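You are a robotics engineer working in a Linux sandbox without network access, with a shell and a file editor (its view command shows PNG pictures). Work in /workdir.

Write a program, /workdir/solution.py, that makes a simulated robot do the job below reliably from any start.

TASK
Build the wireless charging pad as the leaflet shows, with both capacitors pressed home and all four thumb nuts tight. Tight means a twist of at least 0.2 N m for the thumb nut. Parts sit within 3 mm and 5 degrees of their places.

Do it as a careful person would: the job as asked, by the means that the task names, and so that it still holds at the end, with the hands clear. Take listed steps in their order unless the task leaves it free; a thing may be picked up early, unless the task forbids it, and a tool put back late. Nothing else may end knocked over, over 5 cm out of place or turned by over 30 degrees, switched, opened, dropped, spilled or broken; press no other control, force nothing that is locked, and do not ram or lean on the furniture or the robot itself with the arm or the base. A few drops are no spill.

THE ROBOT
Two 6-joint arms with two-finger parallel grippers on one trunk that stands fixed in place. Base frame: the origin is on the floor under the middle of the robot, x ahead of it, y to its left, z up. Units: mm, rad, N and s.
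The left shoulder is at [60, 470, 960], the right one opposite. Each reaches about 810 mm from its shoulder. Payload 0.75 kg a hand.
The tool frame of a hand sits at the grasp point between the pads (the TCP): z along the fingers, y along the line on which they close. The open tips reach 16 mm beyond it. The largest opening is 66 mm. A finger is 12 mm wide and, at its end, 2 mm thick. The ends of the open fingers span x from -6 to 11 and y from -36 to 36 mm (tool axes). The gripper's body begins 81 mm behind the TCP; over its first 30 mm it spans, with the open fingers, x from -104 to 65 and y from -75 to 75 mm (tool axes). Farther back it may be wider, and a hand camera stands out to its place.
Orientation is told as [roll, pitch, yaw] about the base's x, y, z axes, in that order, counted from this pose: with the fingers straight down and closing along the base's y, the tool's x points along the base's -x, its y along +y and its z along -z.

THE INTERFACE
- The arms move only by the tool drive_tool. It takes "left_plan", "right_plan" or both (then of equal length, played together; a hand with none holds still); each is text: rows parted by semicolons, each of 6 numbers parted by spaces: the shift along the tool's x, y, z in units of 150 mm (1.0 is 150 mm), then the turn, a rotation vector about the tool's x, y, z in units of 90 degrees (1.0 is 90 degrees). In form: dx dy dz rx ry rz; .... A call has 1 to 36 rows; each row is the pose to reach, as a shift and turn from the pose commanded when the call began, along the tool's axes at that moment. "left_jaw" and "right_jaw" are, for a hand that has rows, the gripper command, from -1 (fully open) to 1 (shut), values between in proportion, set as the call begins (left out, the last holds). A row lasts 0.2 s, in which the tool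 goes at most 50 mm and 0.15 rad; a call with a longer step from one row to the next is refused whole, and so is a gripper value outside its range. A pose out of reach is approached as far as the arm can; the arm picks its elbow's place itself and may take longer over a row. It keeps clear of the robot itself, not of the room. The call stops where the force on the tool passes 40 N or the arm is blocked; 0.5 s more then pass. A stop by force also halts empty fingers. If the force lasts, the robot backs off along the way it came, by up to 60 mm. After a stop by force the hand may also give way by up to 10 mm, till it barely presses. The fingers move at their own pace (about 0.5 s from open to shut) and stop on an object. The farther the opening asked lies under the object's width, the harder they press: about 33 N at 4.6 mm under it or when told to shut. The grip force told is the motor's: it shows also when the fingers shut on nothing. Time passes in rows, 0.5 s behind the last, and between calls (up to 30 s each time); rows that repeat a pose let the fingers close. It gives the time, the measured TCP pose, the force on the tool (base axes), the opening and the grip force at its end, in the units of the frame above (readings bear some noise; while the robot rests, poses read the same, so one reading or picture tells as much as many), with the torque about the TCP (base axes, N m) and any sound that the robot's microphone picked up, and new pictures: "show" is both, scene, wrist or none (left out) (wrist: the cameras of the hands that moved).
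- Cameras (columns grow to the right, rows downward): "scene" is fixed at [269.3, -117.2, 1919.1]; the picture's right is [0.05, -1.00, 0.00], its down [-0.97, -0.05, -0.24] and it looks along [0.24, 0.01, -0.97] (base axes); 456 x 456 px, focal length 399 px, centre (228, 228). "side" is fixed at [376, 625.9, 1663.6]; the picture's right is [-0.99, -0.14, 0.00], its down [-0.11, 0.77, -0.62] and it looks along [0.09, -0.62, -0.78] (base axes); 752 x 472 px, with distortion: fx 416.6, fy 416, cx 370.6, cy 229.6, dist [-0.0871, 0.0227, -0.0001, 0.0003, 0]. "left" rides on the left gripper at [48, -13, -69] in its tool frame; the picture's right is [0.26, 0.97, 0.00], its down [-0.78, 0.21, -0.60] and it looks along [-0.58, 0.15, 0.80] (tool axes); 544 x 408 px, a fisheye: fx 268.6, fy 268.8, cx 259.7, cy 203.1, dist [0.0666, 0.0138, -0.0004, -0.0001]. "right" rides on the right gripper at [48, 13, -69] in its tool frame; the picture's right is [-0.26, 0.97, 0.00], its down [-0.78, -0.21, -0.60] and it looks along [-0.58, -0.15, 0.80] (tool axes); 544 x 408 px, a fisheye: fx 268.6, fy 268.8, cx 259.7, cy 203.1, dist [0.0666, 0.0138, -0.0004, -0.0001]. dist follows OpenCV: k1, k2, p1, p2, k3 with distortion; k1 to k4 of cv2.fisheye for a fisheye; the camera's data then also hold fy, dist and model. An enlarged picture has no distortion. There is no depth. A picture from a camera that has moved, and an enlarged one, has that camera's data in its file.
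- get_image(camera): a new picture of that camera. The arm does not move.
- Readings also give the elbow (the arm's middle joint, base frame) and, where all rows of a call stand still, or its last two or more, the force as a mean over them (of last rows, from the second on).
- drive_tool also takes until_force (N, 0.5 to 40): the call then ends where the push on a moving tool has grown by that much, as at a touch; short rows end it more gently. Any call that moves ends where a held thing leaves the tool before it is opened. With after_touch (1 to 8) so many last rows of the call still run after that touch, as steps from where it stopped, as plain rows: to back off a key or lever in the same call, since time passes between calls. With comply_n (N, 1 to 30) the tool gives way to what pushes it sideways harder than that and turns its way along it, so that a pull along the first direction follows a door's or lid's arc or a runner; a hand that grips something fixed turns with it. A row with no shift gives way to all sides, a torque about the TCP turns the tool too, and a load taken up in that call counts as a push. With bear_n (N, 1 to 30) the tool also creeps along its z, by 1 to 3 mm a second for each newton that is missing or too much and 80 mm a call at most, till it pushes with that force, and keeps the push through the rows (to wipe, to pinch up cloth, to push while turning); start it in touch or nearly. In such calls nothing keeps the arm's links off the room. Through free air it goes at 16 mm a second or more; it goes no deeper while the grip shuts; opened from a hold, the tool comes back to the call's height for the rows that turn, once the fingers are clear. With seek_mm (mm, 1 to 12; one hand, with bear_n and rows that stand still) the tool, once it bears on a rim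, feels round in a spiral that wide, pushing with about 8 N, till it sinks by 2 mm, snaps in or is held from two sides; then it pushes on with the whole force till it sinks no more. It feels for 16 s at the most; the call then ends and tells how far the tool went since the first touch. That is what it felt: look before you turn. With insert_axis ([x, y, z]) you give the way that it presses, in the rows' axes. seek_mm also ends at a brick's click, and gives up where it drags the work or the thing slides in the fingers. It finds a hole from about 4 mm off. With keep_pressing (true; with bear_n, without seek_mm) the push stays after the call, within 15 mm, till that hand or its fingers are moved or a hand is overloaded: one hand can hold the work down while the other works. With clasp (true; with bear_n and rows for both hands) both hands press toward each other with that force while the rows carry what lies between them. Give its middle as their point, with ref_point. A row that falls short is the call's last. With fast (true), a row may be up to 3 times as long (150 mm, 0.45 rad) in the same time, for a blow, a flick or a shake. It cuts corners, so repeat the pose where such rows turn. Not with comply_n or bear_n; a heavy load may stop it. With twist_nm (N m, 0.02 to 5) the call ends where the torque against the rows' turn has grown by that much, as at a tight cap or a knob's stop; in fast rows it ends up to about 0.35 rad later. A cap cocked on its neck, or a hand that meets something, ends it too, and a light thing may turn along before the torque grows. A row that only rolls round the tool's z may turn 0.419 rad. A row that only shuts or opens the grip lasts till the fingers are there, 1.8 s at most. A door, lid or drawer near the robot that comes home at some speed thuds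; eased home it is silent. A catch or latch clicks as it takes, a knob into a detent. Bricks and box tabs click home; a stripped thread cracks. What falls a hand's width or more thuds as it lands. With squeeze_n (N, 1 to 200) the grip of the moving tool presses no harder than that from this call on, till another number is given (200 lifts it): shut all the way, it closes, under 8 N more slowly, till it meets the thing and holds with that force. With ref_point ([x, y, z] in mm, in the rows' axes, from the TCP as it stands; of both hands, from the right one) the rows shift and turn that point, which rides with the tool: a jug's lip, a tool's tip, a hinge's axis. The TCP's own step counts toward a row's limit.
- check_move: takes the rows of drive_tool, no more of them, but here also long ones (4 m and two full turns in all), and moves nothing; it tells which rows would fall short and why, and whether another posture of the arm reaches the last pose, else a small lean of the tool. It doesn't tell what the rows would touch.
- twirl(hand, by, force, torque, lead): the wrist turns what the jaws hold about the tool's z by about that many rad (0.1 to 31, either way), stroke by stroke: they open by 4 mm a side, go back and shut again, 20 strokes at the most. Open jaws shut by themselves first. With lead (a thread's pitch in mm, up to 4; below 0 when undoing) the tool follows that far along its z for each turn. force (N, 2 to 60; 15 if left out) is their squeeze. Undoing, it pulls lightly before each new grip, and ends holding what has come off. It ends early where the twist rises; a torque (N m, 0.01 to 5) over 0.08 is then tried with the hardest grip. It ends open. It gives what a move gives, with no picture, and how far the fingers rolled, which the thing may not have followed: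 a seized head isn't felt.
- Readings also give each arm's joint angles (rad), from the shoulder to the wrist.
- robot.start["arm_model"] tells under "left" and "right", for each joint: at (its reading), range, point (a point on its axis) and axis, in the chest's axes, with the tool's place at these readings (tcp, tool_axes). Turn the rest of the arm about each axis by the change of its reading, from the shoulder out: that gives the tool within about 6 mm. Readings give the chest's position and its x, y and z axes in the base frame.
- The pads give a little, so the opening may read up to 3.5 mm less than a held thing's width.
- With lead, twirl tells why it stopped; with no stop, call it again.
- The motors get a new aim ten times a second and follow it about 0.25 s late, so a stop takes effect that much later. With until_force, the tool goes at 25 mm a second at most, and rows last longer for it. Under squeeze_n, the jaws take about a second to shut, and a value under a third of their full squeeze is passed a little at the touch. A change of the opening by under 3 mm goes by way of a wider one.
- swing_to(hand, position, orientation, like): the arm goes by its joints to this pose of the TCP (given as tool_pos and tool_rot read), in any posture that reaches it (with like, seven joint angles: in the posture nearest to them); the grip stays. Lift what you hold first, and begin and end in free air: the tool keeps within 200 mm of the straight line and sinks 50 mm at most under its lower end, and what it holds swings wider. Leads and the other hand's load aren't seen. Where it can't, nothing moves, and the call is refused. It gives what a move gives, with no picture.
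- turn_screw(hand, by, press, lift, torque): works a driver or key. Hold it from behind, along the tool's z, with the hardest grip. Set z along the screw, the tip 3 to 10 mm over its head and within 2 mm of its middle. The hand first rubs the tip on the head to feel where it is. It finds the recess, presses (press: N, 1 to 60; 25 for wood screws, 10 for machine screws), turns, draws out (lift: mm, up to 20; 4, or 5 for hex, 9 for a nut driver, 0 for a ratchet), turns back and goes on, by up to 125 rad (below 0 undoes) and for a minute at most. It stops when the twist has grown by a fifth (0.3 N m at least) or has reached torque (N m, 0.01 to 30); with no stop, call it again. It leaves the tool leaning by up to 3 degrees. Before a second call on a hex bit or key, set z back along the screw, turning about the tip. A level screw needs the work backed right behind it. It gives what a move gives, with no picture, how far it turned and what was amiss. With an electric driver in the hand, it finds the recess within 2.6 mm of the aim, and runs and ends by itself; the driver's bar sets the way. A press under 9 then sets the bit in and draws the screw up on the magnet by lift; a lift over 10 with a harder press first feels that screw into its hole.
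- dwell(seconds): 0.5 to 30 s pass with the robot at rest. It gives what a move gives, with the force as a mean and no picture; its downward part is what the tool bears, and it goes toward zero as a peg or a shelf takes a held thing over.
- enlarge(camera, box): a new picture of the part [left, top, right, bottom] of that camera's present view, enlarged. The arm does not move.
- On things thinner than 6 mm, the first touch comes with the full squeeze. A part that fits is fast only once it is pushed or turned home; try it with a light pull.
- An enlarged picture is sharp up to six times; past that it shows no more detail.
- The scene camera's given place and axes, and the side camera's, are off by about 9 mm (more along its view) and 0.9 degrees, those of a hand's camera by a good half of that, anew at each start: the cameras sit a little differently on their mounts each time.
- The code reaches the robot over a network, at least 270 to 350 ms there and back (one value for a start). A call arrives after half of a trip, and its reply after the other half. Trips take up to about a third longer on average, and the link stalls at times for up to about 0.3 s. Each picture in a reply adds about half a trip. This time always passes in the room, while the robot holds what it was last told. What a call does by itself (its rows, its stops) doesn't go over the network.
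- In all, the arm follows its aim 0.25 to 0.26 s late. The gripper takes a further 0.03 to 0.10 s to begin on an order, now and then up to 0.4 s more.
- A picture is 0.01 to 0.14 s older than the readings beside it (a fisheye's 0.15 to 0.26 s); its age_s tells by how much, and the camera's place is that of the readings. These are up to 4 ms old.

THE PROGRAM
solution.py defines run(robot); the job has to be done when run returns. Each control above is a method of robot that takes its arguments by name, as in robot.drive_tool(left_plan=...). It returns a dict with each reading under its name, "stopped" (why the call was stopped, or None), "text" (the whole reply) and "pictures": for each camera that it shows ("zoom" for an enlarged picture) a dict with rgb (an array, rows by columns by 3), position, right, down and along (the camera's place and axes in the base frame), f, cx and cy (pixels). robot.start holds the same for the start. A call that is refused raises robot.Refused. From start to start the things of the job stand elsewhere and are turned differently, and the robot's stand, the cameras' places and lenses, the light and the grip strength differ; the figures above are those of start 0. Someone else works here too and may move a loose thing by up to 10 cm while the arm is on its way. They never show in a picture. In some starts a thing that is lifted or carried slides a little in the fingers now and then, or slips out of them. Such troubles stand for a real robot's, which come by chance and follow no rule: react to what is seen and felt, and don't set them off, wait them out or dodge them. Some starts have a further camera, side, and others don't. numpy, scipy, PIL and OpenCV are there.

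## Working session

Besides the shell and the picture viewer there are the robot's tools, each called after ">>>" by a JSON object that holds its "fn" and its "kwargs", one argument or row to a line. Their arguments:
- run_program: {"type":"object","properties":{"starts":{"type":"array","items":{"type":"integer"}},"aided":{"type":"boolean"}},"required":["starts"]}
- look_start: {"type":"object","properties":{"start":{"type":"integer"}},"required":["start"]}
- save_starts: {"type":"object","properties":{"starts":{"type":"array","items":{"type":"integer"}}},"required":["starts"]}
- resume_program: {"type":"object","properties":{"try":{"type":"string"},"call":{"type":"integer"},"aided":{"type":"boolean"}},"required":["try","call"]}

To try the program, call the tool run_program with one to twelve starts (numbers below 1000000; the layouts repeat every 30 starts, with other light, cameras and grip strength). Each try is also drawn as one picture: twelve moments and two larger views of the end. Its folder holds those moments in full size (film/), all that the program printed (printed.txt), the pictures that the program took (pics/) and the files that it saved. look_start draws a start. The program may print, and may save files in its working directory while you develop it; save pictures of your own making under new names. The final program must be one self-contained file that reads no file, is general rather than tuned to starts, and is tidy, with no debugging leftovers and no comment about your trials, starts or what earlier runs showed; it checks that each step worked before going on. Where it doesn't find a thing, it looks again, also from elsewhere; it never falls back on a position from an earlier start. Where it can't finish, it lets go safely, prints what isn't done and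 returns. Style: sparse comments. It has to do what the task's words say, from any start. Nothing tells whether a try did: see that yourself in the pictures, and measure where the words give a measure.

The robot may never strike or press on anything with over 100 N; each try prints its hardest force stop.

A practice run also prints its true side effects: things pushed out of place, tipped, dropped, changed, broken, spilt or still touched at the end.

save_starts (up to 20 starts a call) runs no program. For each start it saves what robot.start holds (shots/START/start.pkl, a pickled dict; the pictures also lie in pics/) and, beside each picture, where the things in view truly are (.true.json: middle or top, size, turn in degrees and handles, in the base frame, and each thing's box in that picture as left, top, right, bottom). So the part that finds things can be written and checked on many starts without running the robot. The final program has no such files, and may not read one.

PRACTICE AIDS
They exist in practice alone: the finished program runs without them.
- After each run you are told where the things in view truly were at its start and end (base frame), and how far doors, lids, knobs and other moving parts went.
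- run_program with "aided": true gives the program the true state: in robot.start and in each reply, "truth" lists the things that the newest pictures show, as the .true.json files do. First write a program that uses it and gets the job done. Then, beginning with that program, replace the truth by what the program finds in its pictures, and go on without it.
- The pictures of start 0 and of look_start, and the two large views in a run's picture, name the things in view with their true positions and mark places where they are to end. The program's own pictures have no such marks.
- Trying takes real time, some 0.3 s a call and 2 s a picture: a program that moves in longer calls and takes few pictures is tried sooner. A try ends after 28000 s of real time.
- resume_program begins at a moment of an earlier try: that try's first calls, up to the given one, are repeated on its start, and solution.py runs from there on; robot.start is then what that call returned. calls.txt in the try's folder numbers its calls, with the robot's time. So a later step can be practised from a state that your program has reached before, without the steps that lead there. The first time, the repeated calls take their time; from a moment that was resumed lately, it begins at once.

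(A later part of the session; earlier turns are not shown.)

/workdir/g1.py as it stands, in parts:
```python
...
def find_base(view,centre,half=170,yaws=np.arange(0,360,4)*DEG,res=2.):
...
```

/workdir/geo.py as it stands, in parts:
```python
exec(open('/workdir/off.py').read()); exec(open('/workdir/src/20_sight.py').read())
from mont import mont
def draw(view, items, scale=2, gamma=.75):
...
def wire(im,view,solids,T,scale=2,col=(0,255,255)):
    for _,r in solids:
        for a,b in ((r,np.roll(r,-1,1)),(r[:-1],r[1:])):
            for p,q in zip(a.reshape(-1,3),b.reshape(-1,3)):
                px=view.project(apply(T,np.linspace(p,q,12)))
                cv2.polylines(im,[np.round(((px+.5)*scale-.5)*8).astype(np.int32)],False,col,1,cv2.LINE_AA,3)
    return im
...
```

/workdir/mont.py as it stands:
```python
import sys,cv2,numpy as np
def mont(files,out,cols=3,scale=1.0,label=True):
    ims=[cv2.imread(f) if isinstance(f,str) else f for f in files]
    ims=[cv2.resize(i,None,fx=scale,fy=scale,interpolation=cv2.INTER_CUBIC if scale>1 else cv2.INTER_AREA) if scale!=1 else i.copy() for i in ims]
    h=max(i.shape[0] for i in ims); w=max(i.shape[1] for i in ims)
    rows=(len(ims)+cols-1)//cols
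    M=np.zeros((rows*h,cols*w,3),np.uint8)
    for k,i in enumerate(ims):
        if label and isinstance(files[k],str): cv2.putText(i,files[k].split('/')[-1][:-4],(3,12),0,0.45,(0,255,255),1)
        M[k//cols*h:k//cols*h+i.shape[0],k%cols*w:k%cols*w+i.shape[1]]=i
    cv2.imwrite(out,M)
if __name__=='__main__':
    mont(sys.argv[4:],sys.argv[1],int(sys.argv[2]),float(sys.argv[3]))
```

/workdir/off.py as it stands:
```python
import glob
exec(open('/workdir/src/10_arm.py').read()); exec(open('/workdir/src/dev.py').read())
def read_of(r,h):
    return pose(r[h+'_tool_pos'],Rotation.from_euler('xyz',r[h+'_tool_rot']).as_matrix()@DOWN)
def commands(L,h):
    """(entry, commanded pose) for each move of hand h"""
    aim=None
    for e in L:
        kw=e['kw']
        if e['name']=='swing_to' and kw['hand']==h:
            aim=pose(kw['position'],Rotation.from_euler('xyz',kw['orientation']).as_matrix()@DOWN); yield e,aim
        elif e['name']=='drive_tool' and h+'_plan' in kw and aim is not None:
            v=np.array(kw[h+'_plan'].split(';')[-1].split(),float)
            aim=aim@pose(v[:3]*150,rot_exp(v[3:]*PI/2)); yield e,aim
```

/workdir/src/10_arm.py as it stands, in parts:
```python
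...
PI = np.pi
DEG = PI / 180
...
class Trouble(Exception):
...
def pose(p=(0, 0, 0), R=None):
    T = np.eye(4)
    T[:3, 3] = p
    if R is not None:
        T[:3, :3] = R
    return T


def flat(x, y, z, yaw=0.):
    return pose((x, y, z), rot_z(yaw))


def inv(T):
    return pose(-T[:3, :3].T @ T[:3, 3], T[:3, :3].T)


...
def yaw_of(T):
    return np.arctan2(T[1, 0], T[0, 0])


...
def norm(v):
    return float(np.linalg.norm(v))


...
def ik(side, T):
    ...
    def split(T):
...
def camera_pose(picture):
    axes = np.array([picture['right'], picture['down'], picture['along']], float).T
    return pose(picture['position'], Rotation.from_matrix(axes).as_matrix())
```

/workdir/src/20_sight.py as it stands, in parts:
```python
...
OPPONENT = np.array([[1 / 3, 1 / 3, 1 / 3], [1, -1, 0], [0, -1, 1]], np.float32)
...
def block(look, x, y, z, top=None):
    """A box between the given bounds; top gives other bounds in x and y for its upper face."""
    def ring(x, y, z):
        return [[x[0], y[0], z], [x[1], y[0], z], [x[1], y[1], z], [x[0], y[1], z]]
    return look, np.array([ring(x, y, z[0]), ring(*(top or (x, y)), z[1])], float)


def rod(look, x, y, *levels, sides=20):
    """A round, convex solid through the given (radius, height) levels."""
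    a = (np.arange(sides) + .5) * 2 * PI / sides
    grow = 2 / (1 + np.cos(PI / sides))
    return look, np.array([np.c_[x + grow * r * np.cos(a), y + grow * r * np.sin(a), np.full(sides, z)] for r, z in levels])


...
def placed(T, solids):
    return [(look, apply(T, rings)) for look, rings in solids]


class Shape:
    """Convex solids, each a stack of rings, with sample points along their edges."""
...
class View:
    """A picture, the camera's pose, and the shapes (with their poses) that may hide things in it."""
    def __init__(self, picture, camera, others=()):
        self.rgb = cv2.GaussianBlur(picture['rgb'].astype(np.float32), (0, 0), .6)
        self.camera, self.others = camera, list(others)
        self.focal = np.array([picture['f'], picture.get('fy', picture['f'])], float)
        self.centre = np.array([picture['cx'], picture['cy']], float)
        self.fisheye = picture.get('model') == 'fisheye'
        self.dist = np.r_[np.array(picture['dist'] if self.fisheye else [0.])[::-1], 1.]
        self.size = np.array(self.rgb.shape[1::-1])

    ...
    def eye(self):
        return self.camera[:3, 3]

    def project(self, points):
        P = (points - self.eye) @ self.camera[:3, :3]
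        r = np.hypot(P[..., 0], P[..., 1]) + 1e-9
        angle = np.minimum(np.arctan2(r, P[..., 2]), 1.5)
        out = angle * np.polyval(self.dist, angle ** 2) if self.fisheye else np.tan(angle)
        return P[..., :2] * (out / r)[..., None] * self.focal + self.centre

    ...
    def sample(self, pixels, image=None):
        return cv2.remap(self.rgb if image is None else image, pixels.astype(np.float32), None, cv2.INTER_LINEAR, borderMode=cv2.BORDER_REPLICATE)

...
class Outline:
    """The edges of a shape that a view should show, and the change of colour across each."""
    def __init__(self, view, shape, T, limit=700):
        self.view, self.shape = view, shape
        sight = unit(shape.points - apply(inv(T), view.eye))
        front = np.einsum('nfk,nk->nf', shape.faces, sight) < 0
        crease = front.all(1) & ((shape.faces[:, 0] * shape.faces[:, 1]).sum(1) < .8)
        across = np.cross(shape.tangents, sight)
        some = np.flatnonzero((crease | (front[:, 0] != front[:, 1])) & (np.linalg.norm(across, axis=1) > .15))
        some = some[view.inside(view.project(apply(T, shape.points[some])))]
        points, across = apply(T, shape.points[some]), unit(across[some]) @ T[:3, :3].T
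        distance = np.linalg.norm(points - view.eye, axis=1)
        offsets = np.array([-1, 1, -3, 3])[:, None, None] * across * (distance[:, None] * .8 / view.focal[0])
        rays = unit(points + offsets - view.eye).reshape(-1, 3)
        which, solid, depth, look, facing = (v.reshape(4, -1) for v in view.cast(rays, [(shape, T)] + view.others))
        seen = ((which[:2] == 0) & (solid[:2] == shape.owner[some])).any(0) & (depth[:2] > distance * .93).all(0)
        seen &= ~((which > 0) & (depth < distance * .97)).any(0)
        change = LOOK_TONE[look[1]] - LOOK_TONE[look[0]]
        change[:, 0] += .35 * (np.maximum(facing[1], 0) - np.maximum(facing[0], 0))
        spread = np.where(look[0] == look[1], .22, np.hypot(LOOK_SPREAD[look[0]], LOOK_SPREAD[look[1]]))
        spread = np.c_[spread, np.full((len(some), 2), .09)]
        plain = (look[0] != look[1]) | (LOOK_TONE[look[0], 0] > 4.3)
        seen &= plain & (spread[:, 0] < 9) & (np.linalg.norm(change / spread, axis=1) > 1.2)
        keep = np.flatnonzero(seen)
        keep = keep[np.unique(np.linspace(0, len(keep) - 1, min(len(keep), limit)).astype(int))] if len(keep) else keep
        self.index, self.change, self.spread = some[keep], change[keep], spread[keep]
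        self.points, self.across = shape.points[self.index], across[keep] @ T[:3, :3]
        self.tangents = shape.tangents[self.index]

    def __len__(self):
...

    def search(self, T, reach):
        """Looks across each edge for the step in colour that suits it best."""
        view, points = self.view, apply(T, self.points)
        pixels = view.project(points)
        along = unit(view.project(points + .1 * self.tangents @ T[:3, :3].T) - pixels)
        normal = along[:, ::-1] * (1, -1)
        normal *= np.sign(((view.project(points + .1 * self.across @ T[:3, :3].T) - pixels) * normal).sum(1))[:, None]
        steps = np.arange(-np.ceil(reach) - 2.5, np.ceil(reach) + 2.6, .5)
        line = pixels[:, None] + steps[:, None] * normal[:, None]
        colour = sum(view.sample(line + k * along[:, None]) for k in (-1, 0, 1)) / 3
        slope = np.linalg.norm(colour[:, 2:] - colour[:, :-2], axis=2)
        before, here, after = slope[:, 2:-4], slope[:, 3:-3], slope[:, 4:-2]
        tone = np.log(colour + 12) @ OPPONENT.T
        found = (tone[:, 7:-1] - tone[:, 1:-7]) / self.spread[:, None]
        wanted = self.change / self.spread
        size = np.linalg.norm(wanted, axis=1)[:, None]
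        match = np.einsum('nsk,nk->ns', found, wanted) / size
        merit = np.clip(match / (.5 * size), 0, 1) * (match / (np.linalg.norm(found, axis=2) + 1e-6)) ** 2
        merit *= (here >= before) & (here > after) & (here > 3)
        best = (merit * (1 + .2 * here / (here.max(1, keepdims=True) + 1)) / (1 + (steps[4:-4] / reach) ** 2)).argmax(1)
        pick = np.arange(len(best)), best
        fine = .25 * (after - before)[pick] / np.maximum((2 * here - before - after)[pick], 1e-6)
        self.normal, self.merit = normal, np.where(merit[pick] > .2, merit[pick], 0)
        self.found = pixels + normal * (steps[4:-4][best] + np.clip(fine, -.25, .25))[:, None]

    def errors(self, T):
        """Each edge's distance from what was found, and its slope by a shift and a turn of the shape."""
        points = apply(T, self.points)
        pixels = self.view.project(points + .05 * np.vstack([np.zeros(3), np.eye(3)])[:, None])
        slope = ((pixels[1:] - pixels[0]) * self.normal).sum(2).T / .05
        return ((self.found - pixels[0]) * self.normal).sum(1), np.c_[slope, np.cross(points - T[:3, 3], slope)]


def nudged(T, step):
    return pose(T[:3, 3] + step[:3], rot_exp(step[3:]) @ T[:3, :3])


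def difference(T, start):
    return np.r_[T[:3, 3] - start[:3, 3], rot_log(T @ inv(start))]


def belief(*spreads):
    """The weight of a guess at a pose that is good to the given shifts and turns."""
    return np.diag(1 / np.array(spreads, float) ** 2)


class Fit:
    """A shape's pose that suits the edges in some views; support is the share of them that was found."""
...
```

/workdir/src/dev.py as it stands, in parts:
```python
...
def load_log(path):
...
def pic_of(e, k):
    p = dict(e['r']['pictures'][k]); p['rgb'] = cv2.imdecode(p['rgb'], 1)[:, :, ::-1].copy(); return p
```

```bash
cd /workdir; cat > f1.py <<'EOF'
exec(open('/workdir/geo.py').read())
F0=dict(xa=-6,xb=6,ty=2,xa2=-8,xb2=22,ty2=19,zt=16,y0=0,y1=0)
def finger(G,s,w):
    g=type('G',(),G)
    def ring(xa,xb,y0,ty,z): return [[xa,s*(w/2+y0),z],[xb,s*(w/2+y0),z],[xb,s*(w/2+ty),z],[xa,s*(w/2+ty),z]]
    return 'finger',np.array([ring(g.xa2,g.xb2,g.y1,g.ty2,-25),ring(g.xa,g.xb,g.y0,g.ty,g.zt)],float)
cams=[]
for run in ('008_start5','008_start19'):
    L=load_log(f'runs/{run}/log.pkl')
    for h in ('left','right'):
        es=[e for e in L if e['tag']=='jaw' and h in e['r']['pictures']]
        M=np.mean([inv(read_of(e['r'],h))@camera_pose(e['r']['pictures'][h]) for e in L if h in e['r']['pictures'] and h+'_tool_pos' in e['r']],0)
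        M=pose(M[:3,3],Rotation.from_matrix(M[:3,:3]).as_matrix()); print(run,h,M[:3,3],Rotation.from_matrix(M[:3,:3]).as_euler('ZXY',True))
        cams.append([(View(pic_of(e,h),M),e['r'][h+'_gripper_width']) for e in es])
if __name__=='__main__':
    ims=[]
    for c in cams:
        for v,w in (c[0],c[3]): ims.append(wire(draw(v,[],1,.6),v,[finger(F0,s,w) for s in (-1,1)],np.eye(4),1))
    mont(ims,'v/a.png',4,1)
EOF
python3 f1.py
```

```text
008_start5 left [ 47.99 -12.41 -70.48] [ 75.18 -36.7    0.05]
008_start5 right [ 47.45  12.69 -69.16] [104.85 -36.68   0.03]
008_start19 left [ 47.4  -12.22 -70.85] [ 75.17 -36.68   0.08]
008_start19 right [ 47.72  12.06 -68.88] [104.84 -36.71   0.08]
```

View /workdir/v/a.png

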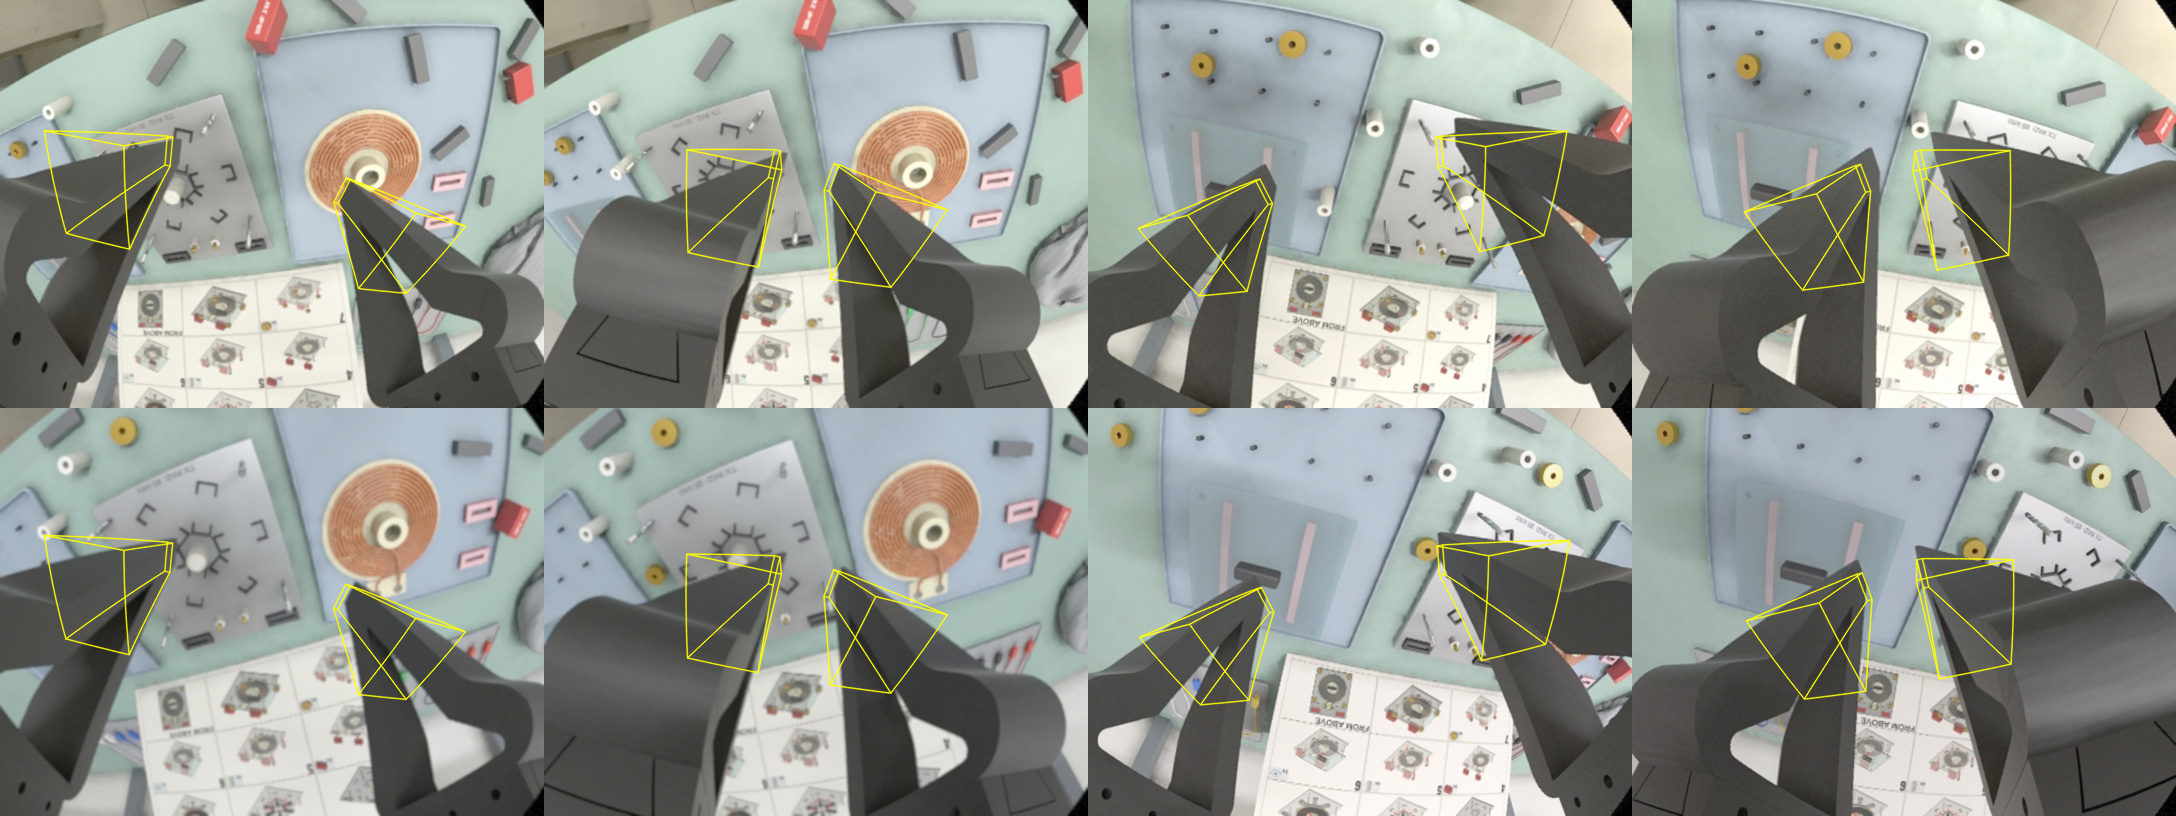

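```bash
cd /workdir; cat > f2.py <<'EOF'
exec(open('/workdir/f1.py').read().split("if __name__")[0])
G=dict(F0); G.update(xb2=17,xa2=-8,ty2=19)
names=['xa','ty','xa2','xb2','ty2','y0','y1']; m=len(names)
poses=[pose((0,1,0)),pose((5,4,-1)),pose((0,2,0)),pose((4,-1,0))]
mk=lambda G,w:[finger(G,s,w) for s in (-1,1)]
for reach in (12,12,10,8,6,6,4,4,3,3,2,2,2):
    N=m+24; A=np.zeros((N,N)); b=np.zeros(N); outs=[]; sup=[]
    for k,c in enumerate(cams):
        T=poses[k]
        for v,w in c[:5]:
            S=Shape(mk(G,w),.7); D=[]
            for n in names:
                H=dict(G); H[n]+=1e-3; D.append((np.vstack([r.reshape(-1,3) for _,r in mk(H,w)])-S.corners)/1e-3)
            D=np.array(D); o=Outline(v,S,T); o.search(T,reach); o.merit*=o.points[:,2]>-16; e,J=o.errors(T); outs.append((v,o,T,w))
            en,sh=S.ends[o.index],S.share[o.index]; dP=(D[:,en[:,0]]*(1-sh)+D[:,en[:,1]]*sh)@T[:3,:3].T
            JJ=np.c_[(dP*J[:,:3]).sum(2).T,J]; t=o.merit/(1+(e/(.35*reach))**2)**2/5
            idx=np.r_[np.arange(m),m+6*k+np.arange(6)]; A[np.ix_(idx,idx)]+=JJ.T@(JJ*t[:,None]); b[idx]+=JJ.T@(t*e); sup.append(np.median(np.abs(e[o.merit>0])))
        pr=belief(4,4,4,.007,.007,.007); s=slice(m+6*k,m+6*k+6); A[s,s]+=pr; b[s]-=pr@difference(T,np.eye(4))
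    for i,n in enumerate(names): A[i,i]+=1/3**2
    x=np.linalg.solve(A,b); C=np.linalg.inv(A)
    for i,n in enumerate(names): G[n]+=x[i]
    poses=[nudged(T,x[m+6*k:m+6*k+6]) for k,T in enumerate(poses)]
print(np.mean(sup),' '.join('%s=%.2f(%.2f)'%(n,G[n],C[i,i]**.5) for i,n in enumerate(names)))
for k,T in enumerate(poses): print(difference(T,np.eye(4))*[1,1,1,57,57,57],np.diag(C)[m+6*k:m+6*k+6]**.5*[1,1,1,57,57,57])
mont([draw(v,[(o,T)],2,.6)[180:620,200:880] for v,o,T,w in [outs[i] for i in (0,3,5,8,10,13,15,17,19)]],'v/a.png',3,1)
EOF
python3 f2.py
```

```text
008_start5 left [ 47.99 -12.41 -70.48] [ 75.18 -36.7    0.05]
008_start5 right [ 47.45  12.69 -69.16] [104.85 -36.68   0.03]
008_start19 left [ 47.4  -12.22 -70.85] [ 75.17 -36.68   0.08]
008_start19 right [ 47.72  12.06 -68.88] [104.84 -36.71   0.08]
0.13089982718228824 xa=-3.89(0.21) ty=1.66(0.29) xa2=-18.71(0.57) xb2=13.92(0.33) ty2=19.79(0.61) y0=-0.06(0.07) y1=4.01(0.17)
[-1.33  2.95  2.41  0.1  -0.28  0.05] [0.23 0.09 0.47 0.23 0.3  0.17]
[ 6.56  6.5  -2.77  0.29  0.29 -0.13] [0.17 0.06 0.35 0.19 0.27 0.14]
[ 3.    2.14 -2.3   0.25  0.07 -0.14] [0.2  0.09 0.4  0.24 0.28 0.17]
[ 5.48  0.2  -0.46 -0.3  -0.06  0.49] [0.19 0.07 0.39 0.21 0.27 0.14]
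```

View /workdir/v/a.png

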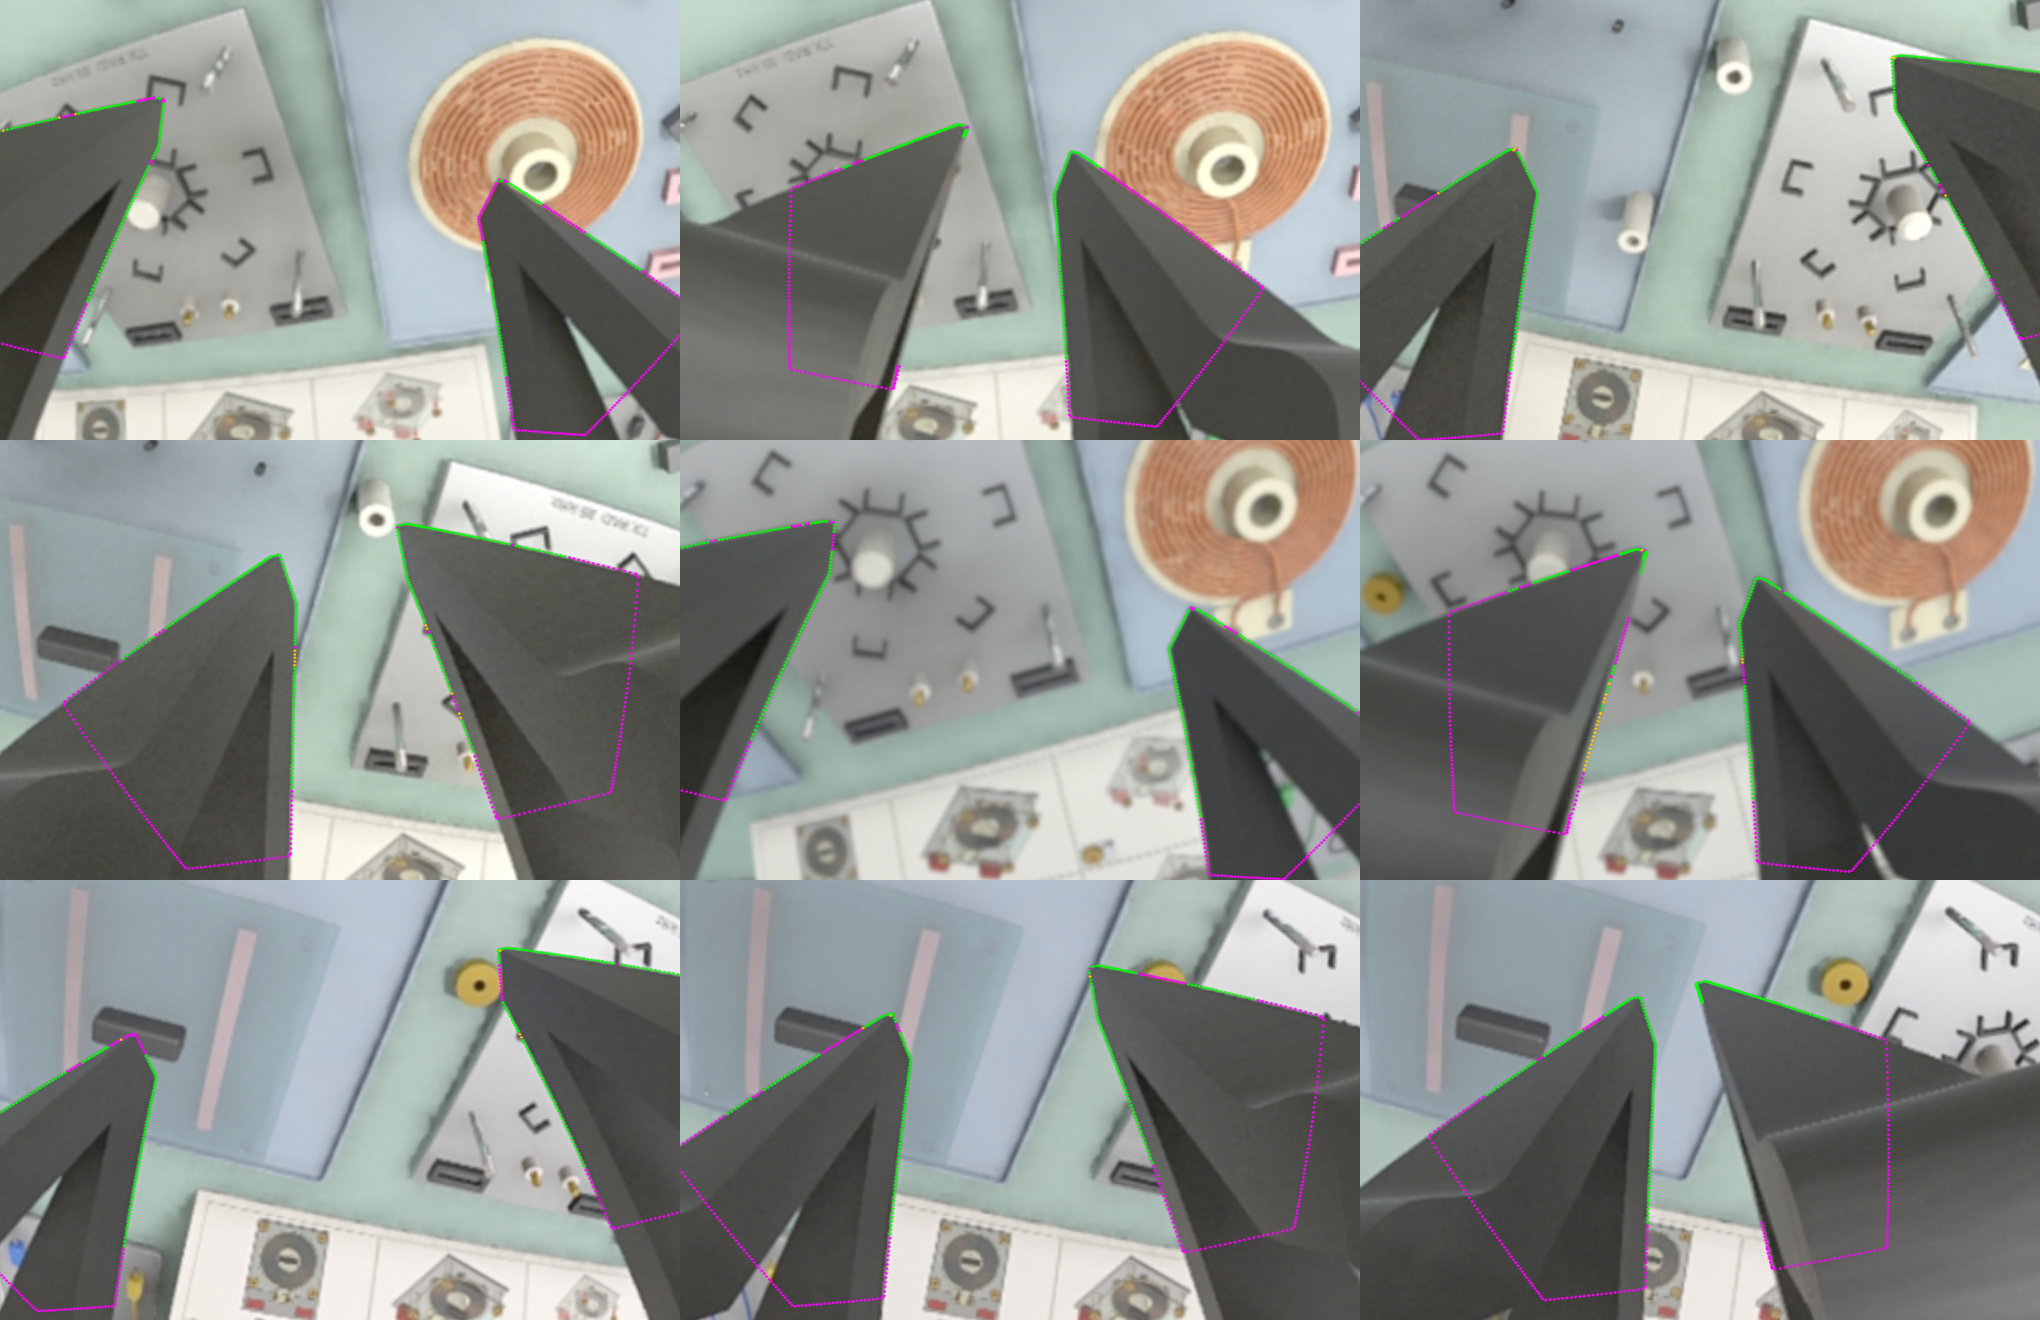

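```bash
cd /workdir; python3 - <<'EOF'
s=open('src/20_sight.py').read()
s=s.replace('''    def search(self, T, reach):
''','''    def agreement(self, found):
        wanted = self.change / self.spread
        size = np.linalg.norm(wanted, axis=1)
        found = found / self.spread
        match = (found * wanted).sum(-1) / size
        return np.clip(match / (.5 * size), 0, 1) * (match / (np.linalg.norm(found, axis=-1) + 1e-6)) ** 2

    def scores(self, poses, width=2.):
        """A quick, rough measure of how well each of many poses suits the picture."""
        view, poses = self.view, np.array(poses)
        span = self.across * (self.distance * width / view.focal[0])[:, None]
        tones = []
        for side in (-1, 1):
            points = (self.points + side * span) @ poses[:, :3, :3].transpose(0, 2, 1) + poses[:, None, :3, 3]
            tones.append(view.sample(view.project(points), view.tone))
        return self.agreement(tones[1] - tones[0]).mean(1)

    def search(self, T, reach):
''')
s=s.replace('''        found = (tone[:, 7:-1] - tone[:, 1:-7]) / self.spread[:, None]
        wanted = self.change / self.spread
        size = np.linalg.norm(wanted, axis=1)[:, None]
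        match = np.einsum('nsk,nk->ns', found, wanted) / size
        merit = np.clip(match / (.5 * size), 0, 1) * (match / (np.linalg.norm(found, axis=2) + 1e-6)) ** 2
''','''        merit = self.agreement((tone[:, 7:-1] - tone[:, 1:-7]).transpose(1, 0, 2)).T
''')
s=s.replace("        self.tangents = shape.tangents[self.index]\n","        self.tangents, self.distance = shape.tangents[self.index], distance[keep]\n")
s=s.replace("        self.camera, self.others = camera, list(others)\n","        self.tone = np.log(self.rgb + 12) @ OPPONENT.T\n        self.camera, self.others = camera, list(others)\n")
s=s.replace('''def belief(*spreads):''','''def grid(*axes):
    return np.array(list(itertools.product(*axes)), float)


def steps_to(limit, step):
    return np.arange(-(limit // step), limit // step + 1) * step


def belief(*spreads):''')
open('src/20_sight.py','w').write(s)
EOF
cat > f3.py <<'EOF'
exec(open('/workdir/geo.py').read())
import time
def fingers(w):
    S=[]
    for s in (-1,1):
        S+=placed(pose((0,s*w/2,0),np.diag([1,s,1])),[block('finger',(-18.7,13.9),(4,19.8),(-25,16),((-3.9,6),(0,1.7))),block('unknown',(-24,21),(3.5,32),(-60,-22))])
    return Shape(S,1.)
if __name__=='__main__':
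  FS=fingers(66); out={'left':[],'right':[]}; ims=[]
  for st in range(30):
    S=pickle.load(open(f'shots/{st}/start.pkl','rb'))
    for h in out:
        p=S['pictures'][h]; M=inv(read_of(S,h))@camera_pose(p); v=View(p,M); t0=time.time()
        o=Outline(v,FS,np.eye(4),120); c=[pose(d) for d in grid(steps_to(13,1.3),steps_to(13,1.3),steps_to(9,3))]
        sc=o.scores(c,3.); f=Fit([v],FS,np.eye(4),belief(5,5,5,.006,.006,.006),6,c[sc.argmax()])
        out[h].append(np.r_[difference(f.pose,np.eye(4))*[1,1,1,57,57,57],f.support,sc.max(),M[:3,3],time.time()-t0])
        if st<4: ims.append(wire(draw(v,[(o,f.pose) for o in f.outlines],1,.6),v,FS.solids[1::2],f.pose,1))
  for h in out:
    o=np.array(out[h]); print(h,'\n',o.mean(0),'\n',o.std(0),'\n',o.min(0),'\n',o.max(0))
  mont(ims,'v/a.png',4,1)
EOF
python3 f3.py
```

```text
left 
 [  3.39  -0.14  -2.24   0.05  -0.11   0.03   0.82   0.59  47.7  -12.62 -70.47   0.09] 
 [3.68 2.97 5.26 0.18 0.17 0.27 0.13 0.11 0.58 0.44 0.93 0.01] 
 [ -2.04  -5.16 -12.25  -0.32  -0.45  -0.51   0.34   0.35  45.84 -13.36 -71.22   0.07] 
 [ 12.56   5.91   8.59   0.49   0.29   0.76   0.96   0.78  49.63 -11.76 -67.21   0.12]
right 
 [  2.06  -0.03   1.12  -0.05  -0.09   0.05   0.95   0.79  47.71  12.59 -68.87   0.09] 
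 [4.46 3.16 4.39 0.23 0.21 0.32 0.04 0.06 0.52 0.36 0.49 0.01] 
 [ -5.73  -6.58  -7.49  -0.45  -0.44  -0.72   0.8    0.63  46.08  11.89 -69.34   0.07] 
 [ 11.37   6.81  11.07   0.42   0.47   0.74   0.99   0.9   48.69  13.22 -66.45   0.11]
```

View /workdir/v/a.png

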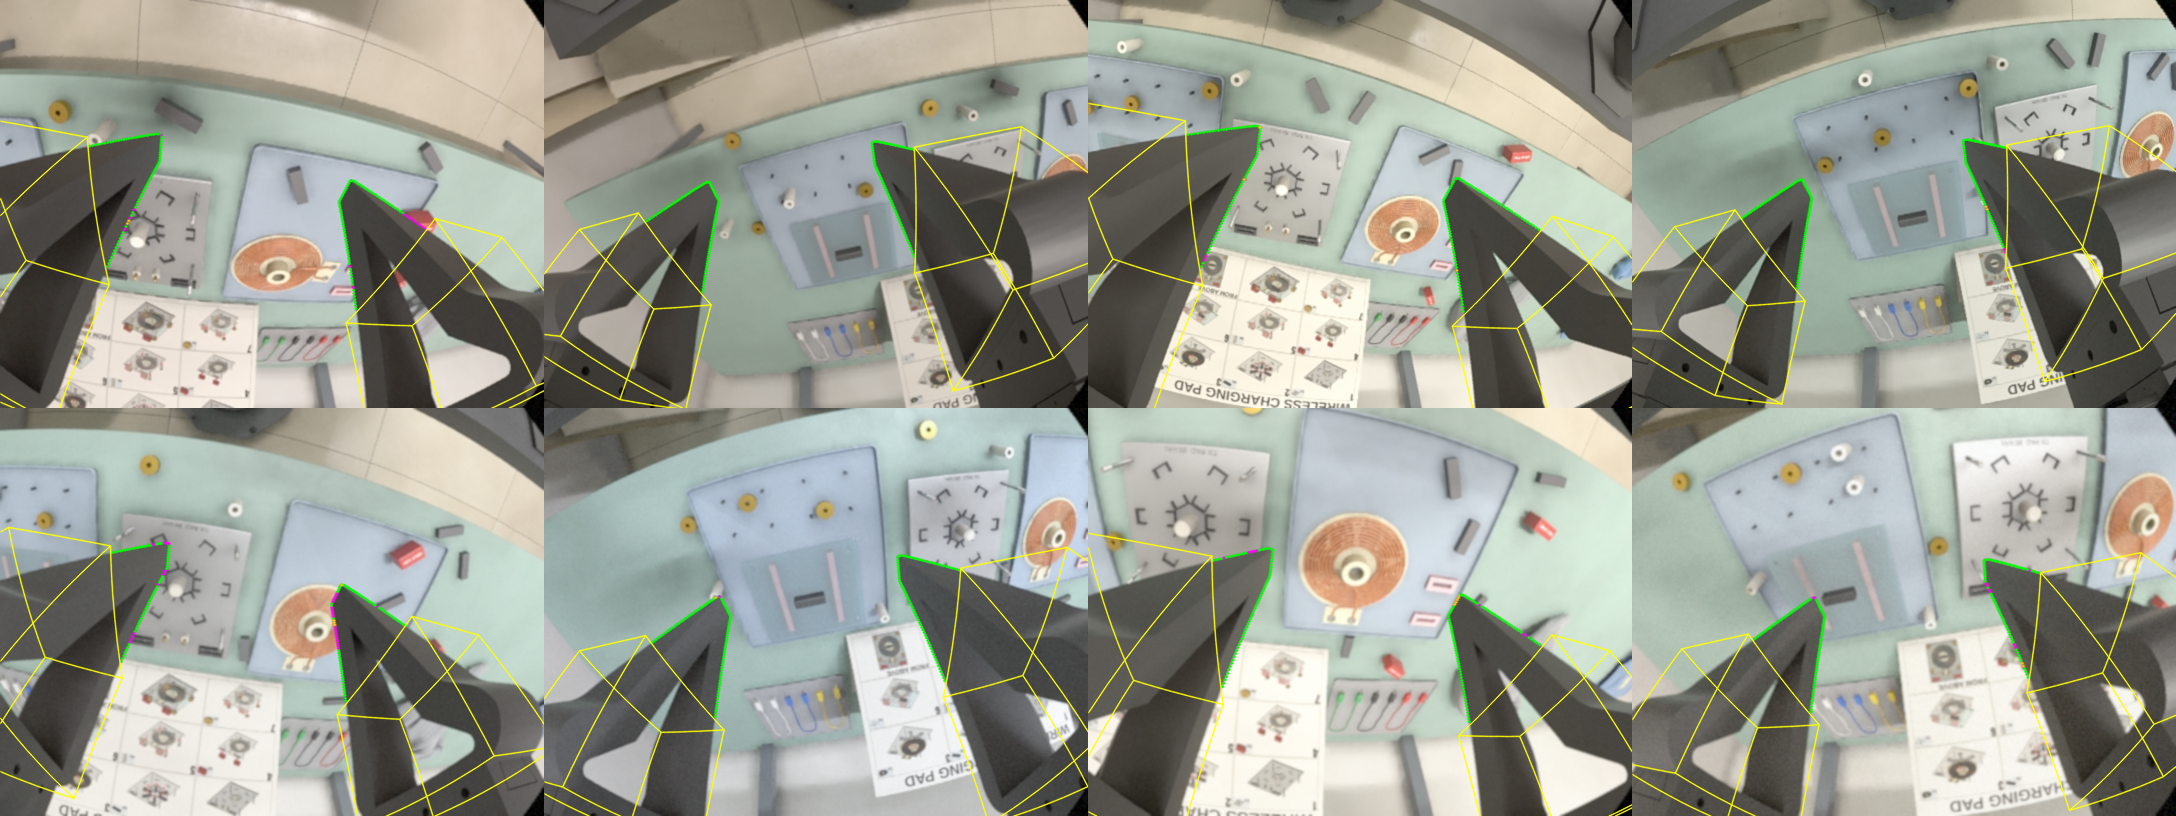

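```bash
cd /workdir; cat > src/30_parts.py <<'EOF'


# ---------------------------------------------------------------- the things

PLATE, STUD_TOP = 10., 67.
STUDS = [(-70., 74.), (-70., -74.), (70., 74.), (70., -74.)]
POCKETS = [flat(0, 0, PLATE, PI / 6 + k * PI / 3) @ flat(47, 0, 0) for k in range(6)]


def base_solids():
    """The origin is on the bench under the post; x points to the sockets."""
    solids = [block('plate', (-89.4, 136.6), (-89.1, 89.1), (8.5, PLATE)), rod('white', 0, 0, (10, PLATE), (10, 38), (7, 40))]
    bracket = [block('black', (25.35, 27.95), (-10.45, 10.45), (0, 4.8), ((26, 27.95), (-10.45, 10.45)))]
    bracket += [block('black', (15, 27.95), (7.85 * s, 10.45 * s), (0, 4.8), ((15, 27.95), (8.5 * s, 10.45 * s))) for s in (-1, 1)]
    for pocket in POCKETS:
        solids += placed(pocket, bracket) + placed(pocket @ flat(0, 0, 0, PI), bracket)
    for x, y in STUDS:
        solids.append(rod('steel', x, y, (3, PLATE), (3, 65), (2, STUD_TOP), sides=10))
    for s in (-1, 1):
        solids += [rod('white', 96, 16 * s, (6.1, PLATE), (6.1, 22), sides=14),
                   rod('gold', 96, 16 * s, (2.9, 22), (2.9, 31.8), (1.9, 32.8), sides=10),
                   block('black', (111.7, 128.3), (60 * s - 21.3, 60 * s + 21.3), (PLATE, 16.9))]
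    return solids


def fingers(width):
    wedge = block('finger', (-16, 16.6), (4, 19.8), (-25, 16), ((-1.2, 8.7), (0, 1.7)))
    knuckle = block('unknown', (-22, 22), (4.5, 38), (-36, -23), ((-16.5, 17.2), (3, 21)))
    root = block('unknown', (-30, 22), (4.5, 38), (-70, -36))
    return Shape([s for side in (-1, 1) for s in placed(pose((0, side * width / 2, 0), np.diag([1, side, 1])), [wedge, knuckle, root])], 1.)


BASE = Shape(base_solids())
EOF
cat > c1.py <<'EOF'
exec(open('/workdir/geo.py').read()); exec(open('/workdir/src/30_parts.py').read())
import time,sys
exec('def finger_mask'+open('g1.py').read().split('def finger_mask')[1].split('if __name__')[0])
FS=fingers(66); D={}
for run in ('009_start2','009_start3','009_start8','009_start17'):
    L=load_log(f'runs/{run}/log.pkl'); b=L[0]['r']['truth'][0]; B=flat(*b['centre'][:2],740,(b['yaw']+90)*DEG)@flat(-24,0,0); ims=[]
    for h in ('left','right'):
        es=[e for e in L[1:] if h in e['r']['pictures']]
        M=np.mean([inv(read_of(e['r'],h))@camera_pose(e['r']['pictures'][h]) for e in es],0); M=pose(M[:3,3],Rotation.from_matrix(M[:3,:3]).as_matrix())
        vs=[View(pic_of(e,h),M) for e in es[:4]]; c=[pose(d) for d in grid(steps_to(13,1.3),steps_to(13,1.3),steps_to(12,3))]
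        sc=sum(Outline(v,FS,np.eye(4),120).scores(c,3.) for v in vs[:2]); F=Fit(vs,FS,np.eye(4),belief(5,5,5,.006,.006,.006),6,c[sc.argmax()])
        rec=[]
        for e in es:
            p=pic_of(e,h); C=camera_pose(p); v=View(p,C,[(FS,C@inv(M)@F.pose)])
            c=find_base(v,B[:2,3],50,yaw_of(B)+np.arange(-9,10,3)*DEG)
            f=max((Fit([v],BASE,B,belief(50,50,50,.3,.3,.3),10,T) for _,T in c[:2]),key=lambda f:f.support)
            rec.append(dict(q=ik(h,C@inv(M)),C=C,T=f.pose,W=f.weight,sup=f.support,n=f.count,qr=e['r'][h+'_joint angles']))
            if len(rec)<5: ims.append(wire(draw(v,[(o,f.pose) for o in f.outlines],1),v,FS.solids,v.others[0][1],1))
        print(run,h,difference(F.pose,np.eye(4))*[1,1,1,57,57,57],np.round([r['sup'] for r in rec],2))
        D[run,h]=dict(rec=rec,M=M,F=F.pose,B=B)
    if run=='009_start3': mont(ims,'v/a.png',4,1)
pickle.dump(D,open('v/cal.pkl','wb'))
EOF
time python3 c1.py
```

```text
009_start2 left [-3.78 -2.21  0.64 -0.02 -0.07  0.22] [0.79 0.85 0.9  0.88 0.78 0.83 0.8  0.8  0.9  0.81 0.9  0.81 0.89 0.86 0.77 0.86 0.89 0.86 0.86 0.91 0.89 0.89 0.8  0.84 0.89 0.87]
009_start2 right [-4.72  1.19 -2.81 -0.38 -0.15  0.12] [0.84 0.83 0.81 0.82 0.83 0.9  0.83 0.91 0.85 0.84 0.85 0.84 0.9  0.81 0.84 0.77 0.87 0.87 0.79 0.84 0.86 0.77 0.84 0.85 0.79 0.82]
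009_start3 left [ 1.07  5.69 -9.7   0.17 -0.25 -0.13] [0.71 0.82 0.89 0.77 0.81 0.86 0.88 0.86 0.83 0.77 0.84 0.85 0.84 0.85 0.84 0.82 0.87 0.86 0.84 0.86 0.83 0.81 0.73 0.82 0.88 0.77]
009_start3 right [-8.82  1.46  1.48 -0.3  -0.46  0.22] [0.81 0.8  0.8  0.78 0.81 0.78 0.77 0.84 0.81 0.83 0.75 0.83 0.79 0.76 0.85 0.84 0.85 0.65 0.86 0.77 0.78 0.65 0.79 0.8  0.8  0.79]
009_start8 left [-1.65 -3.05 -4.57  0.18 -0.31 -0.42] [0.88 0.84 0.83 0.86 0.88 0.87 0.84 0.8  0.79 0.89 0.93 0.89 0.75 0.93 0.88 0.88 0.91 0.86 0.91 0.78 0.82 0.92 0.87 0.85 0.83 0.86]
009_start8 right [-9.3  -0.21 13.23  0.07  0.02 -0.53] [0.86 0.8  0.8  0.85 0.88 0.77 0.84 0.86 0.88 0.83 0.9  0.84 0.73 0.79 0.82 0.81 0.84 0.77 0.91 0.77 0.85 0.84 0.86 0.81 0.81 0.85]
009_start17 left [-0.4   0.4  -8.13  0.    0.12  0.18] [0.87 0.88 0.88 0.87 0.89 0.85 0.76 0.9  0.87 0.84 0.85 0.9  0.83 0.82 0.81 0.85 0.89 0.9  0.88 0.91 0.75 0.89 0.86 0.88 0.87 0.87]
009_start17 right [ 1.27  3.53 -2.67  0.01 -0.35 -0.13] [0.85 0.81 0.87 0.8  0.86 0.83 0.83 0.85 0.83 0.84 0.81 0.88 0.79 0.82 0.85 0.88 0.87 0.83 0.88 0.84 0.85 0.81 0.85 0.81 0.86 0.8 ]
real	0m36.673s
user	1m9.836s
sys	0m0.529s
```

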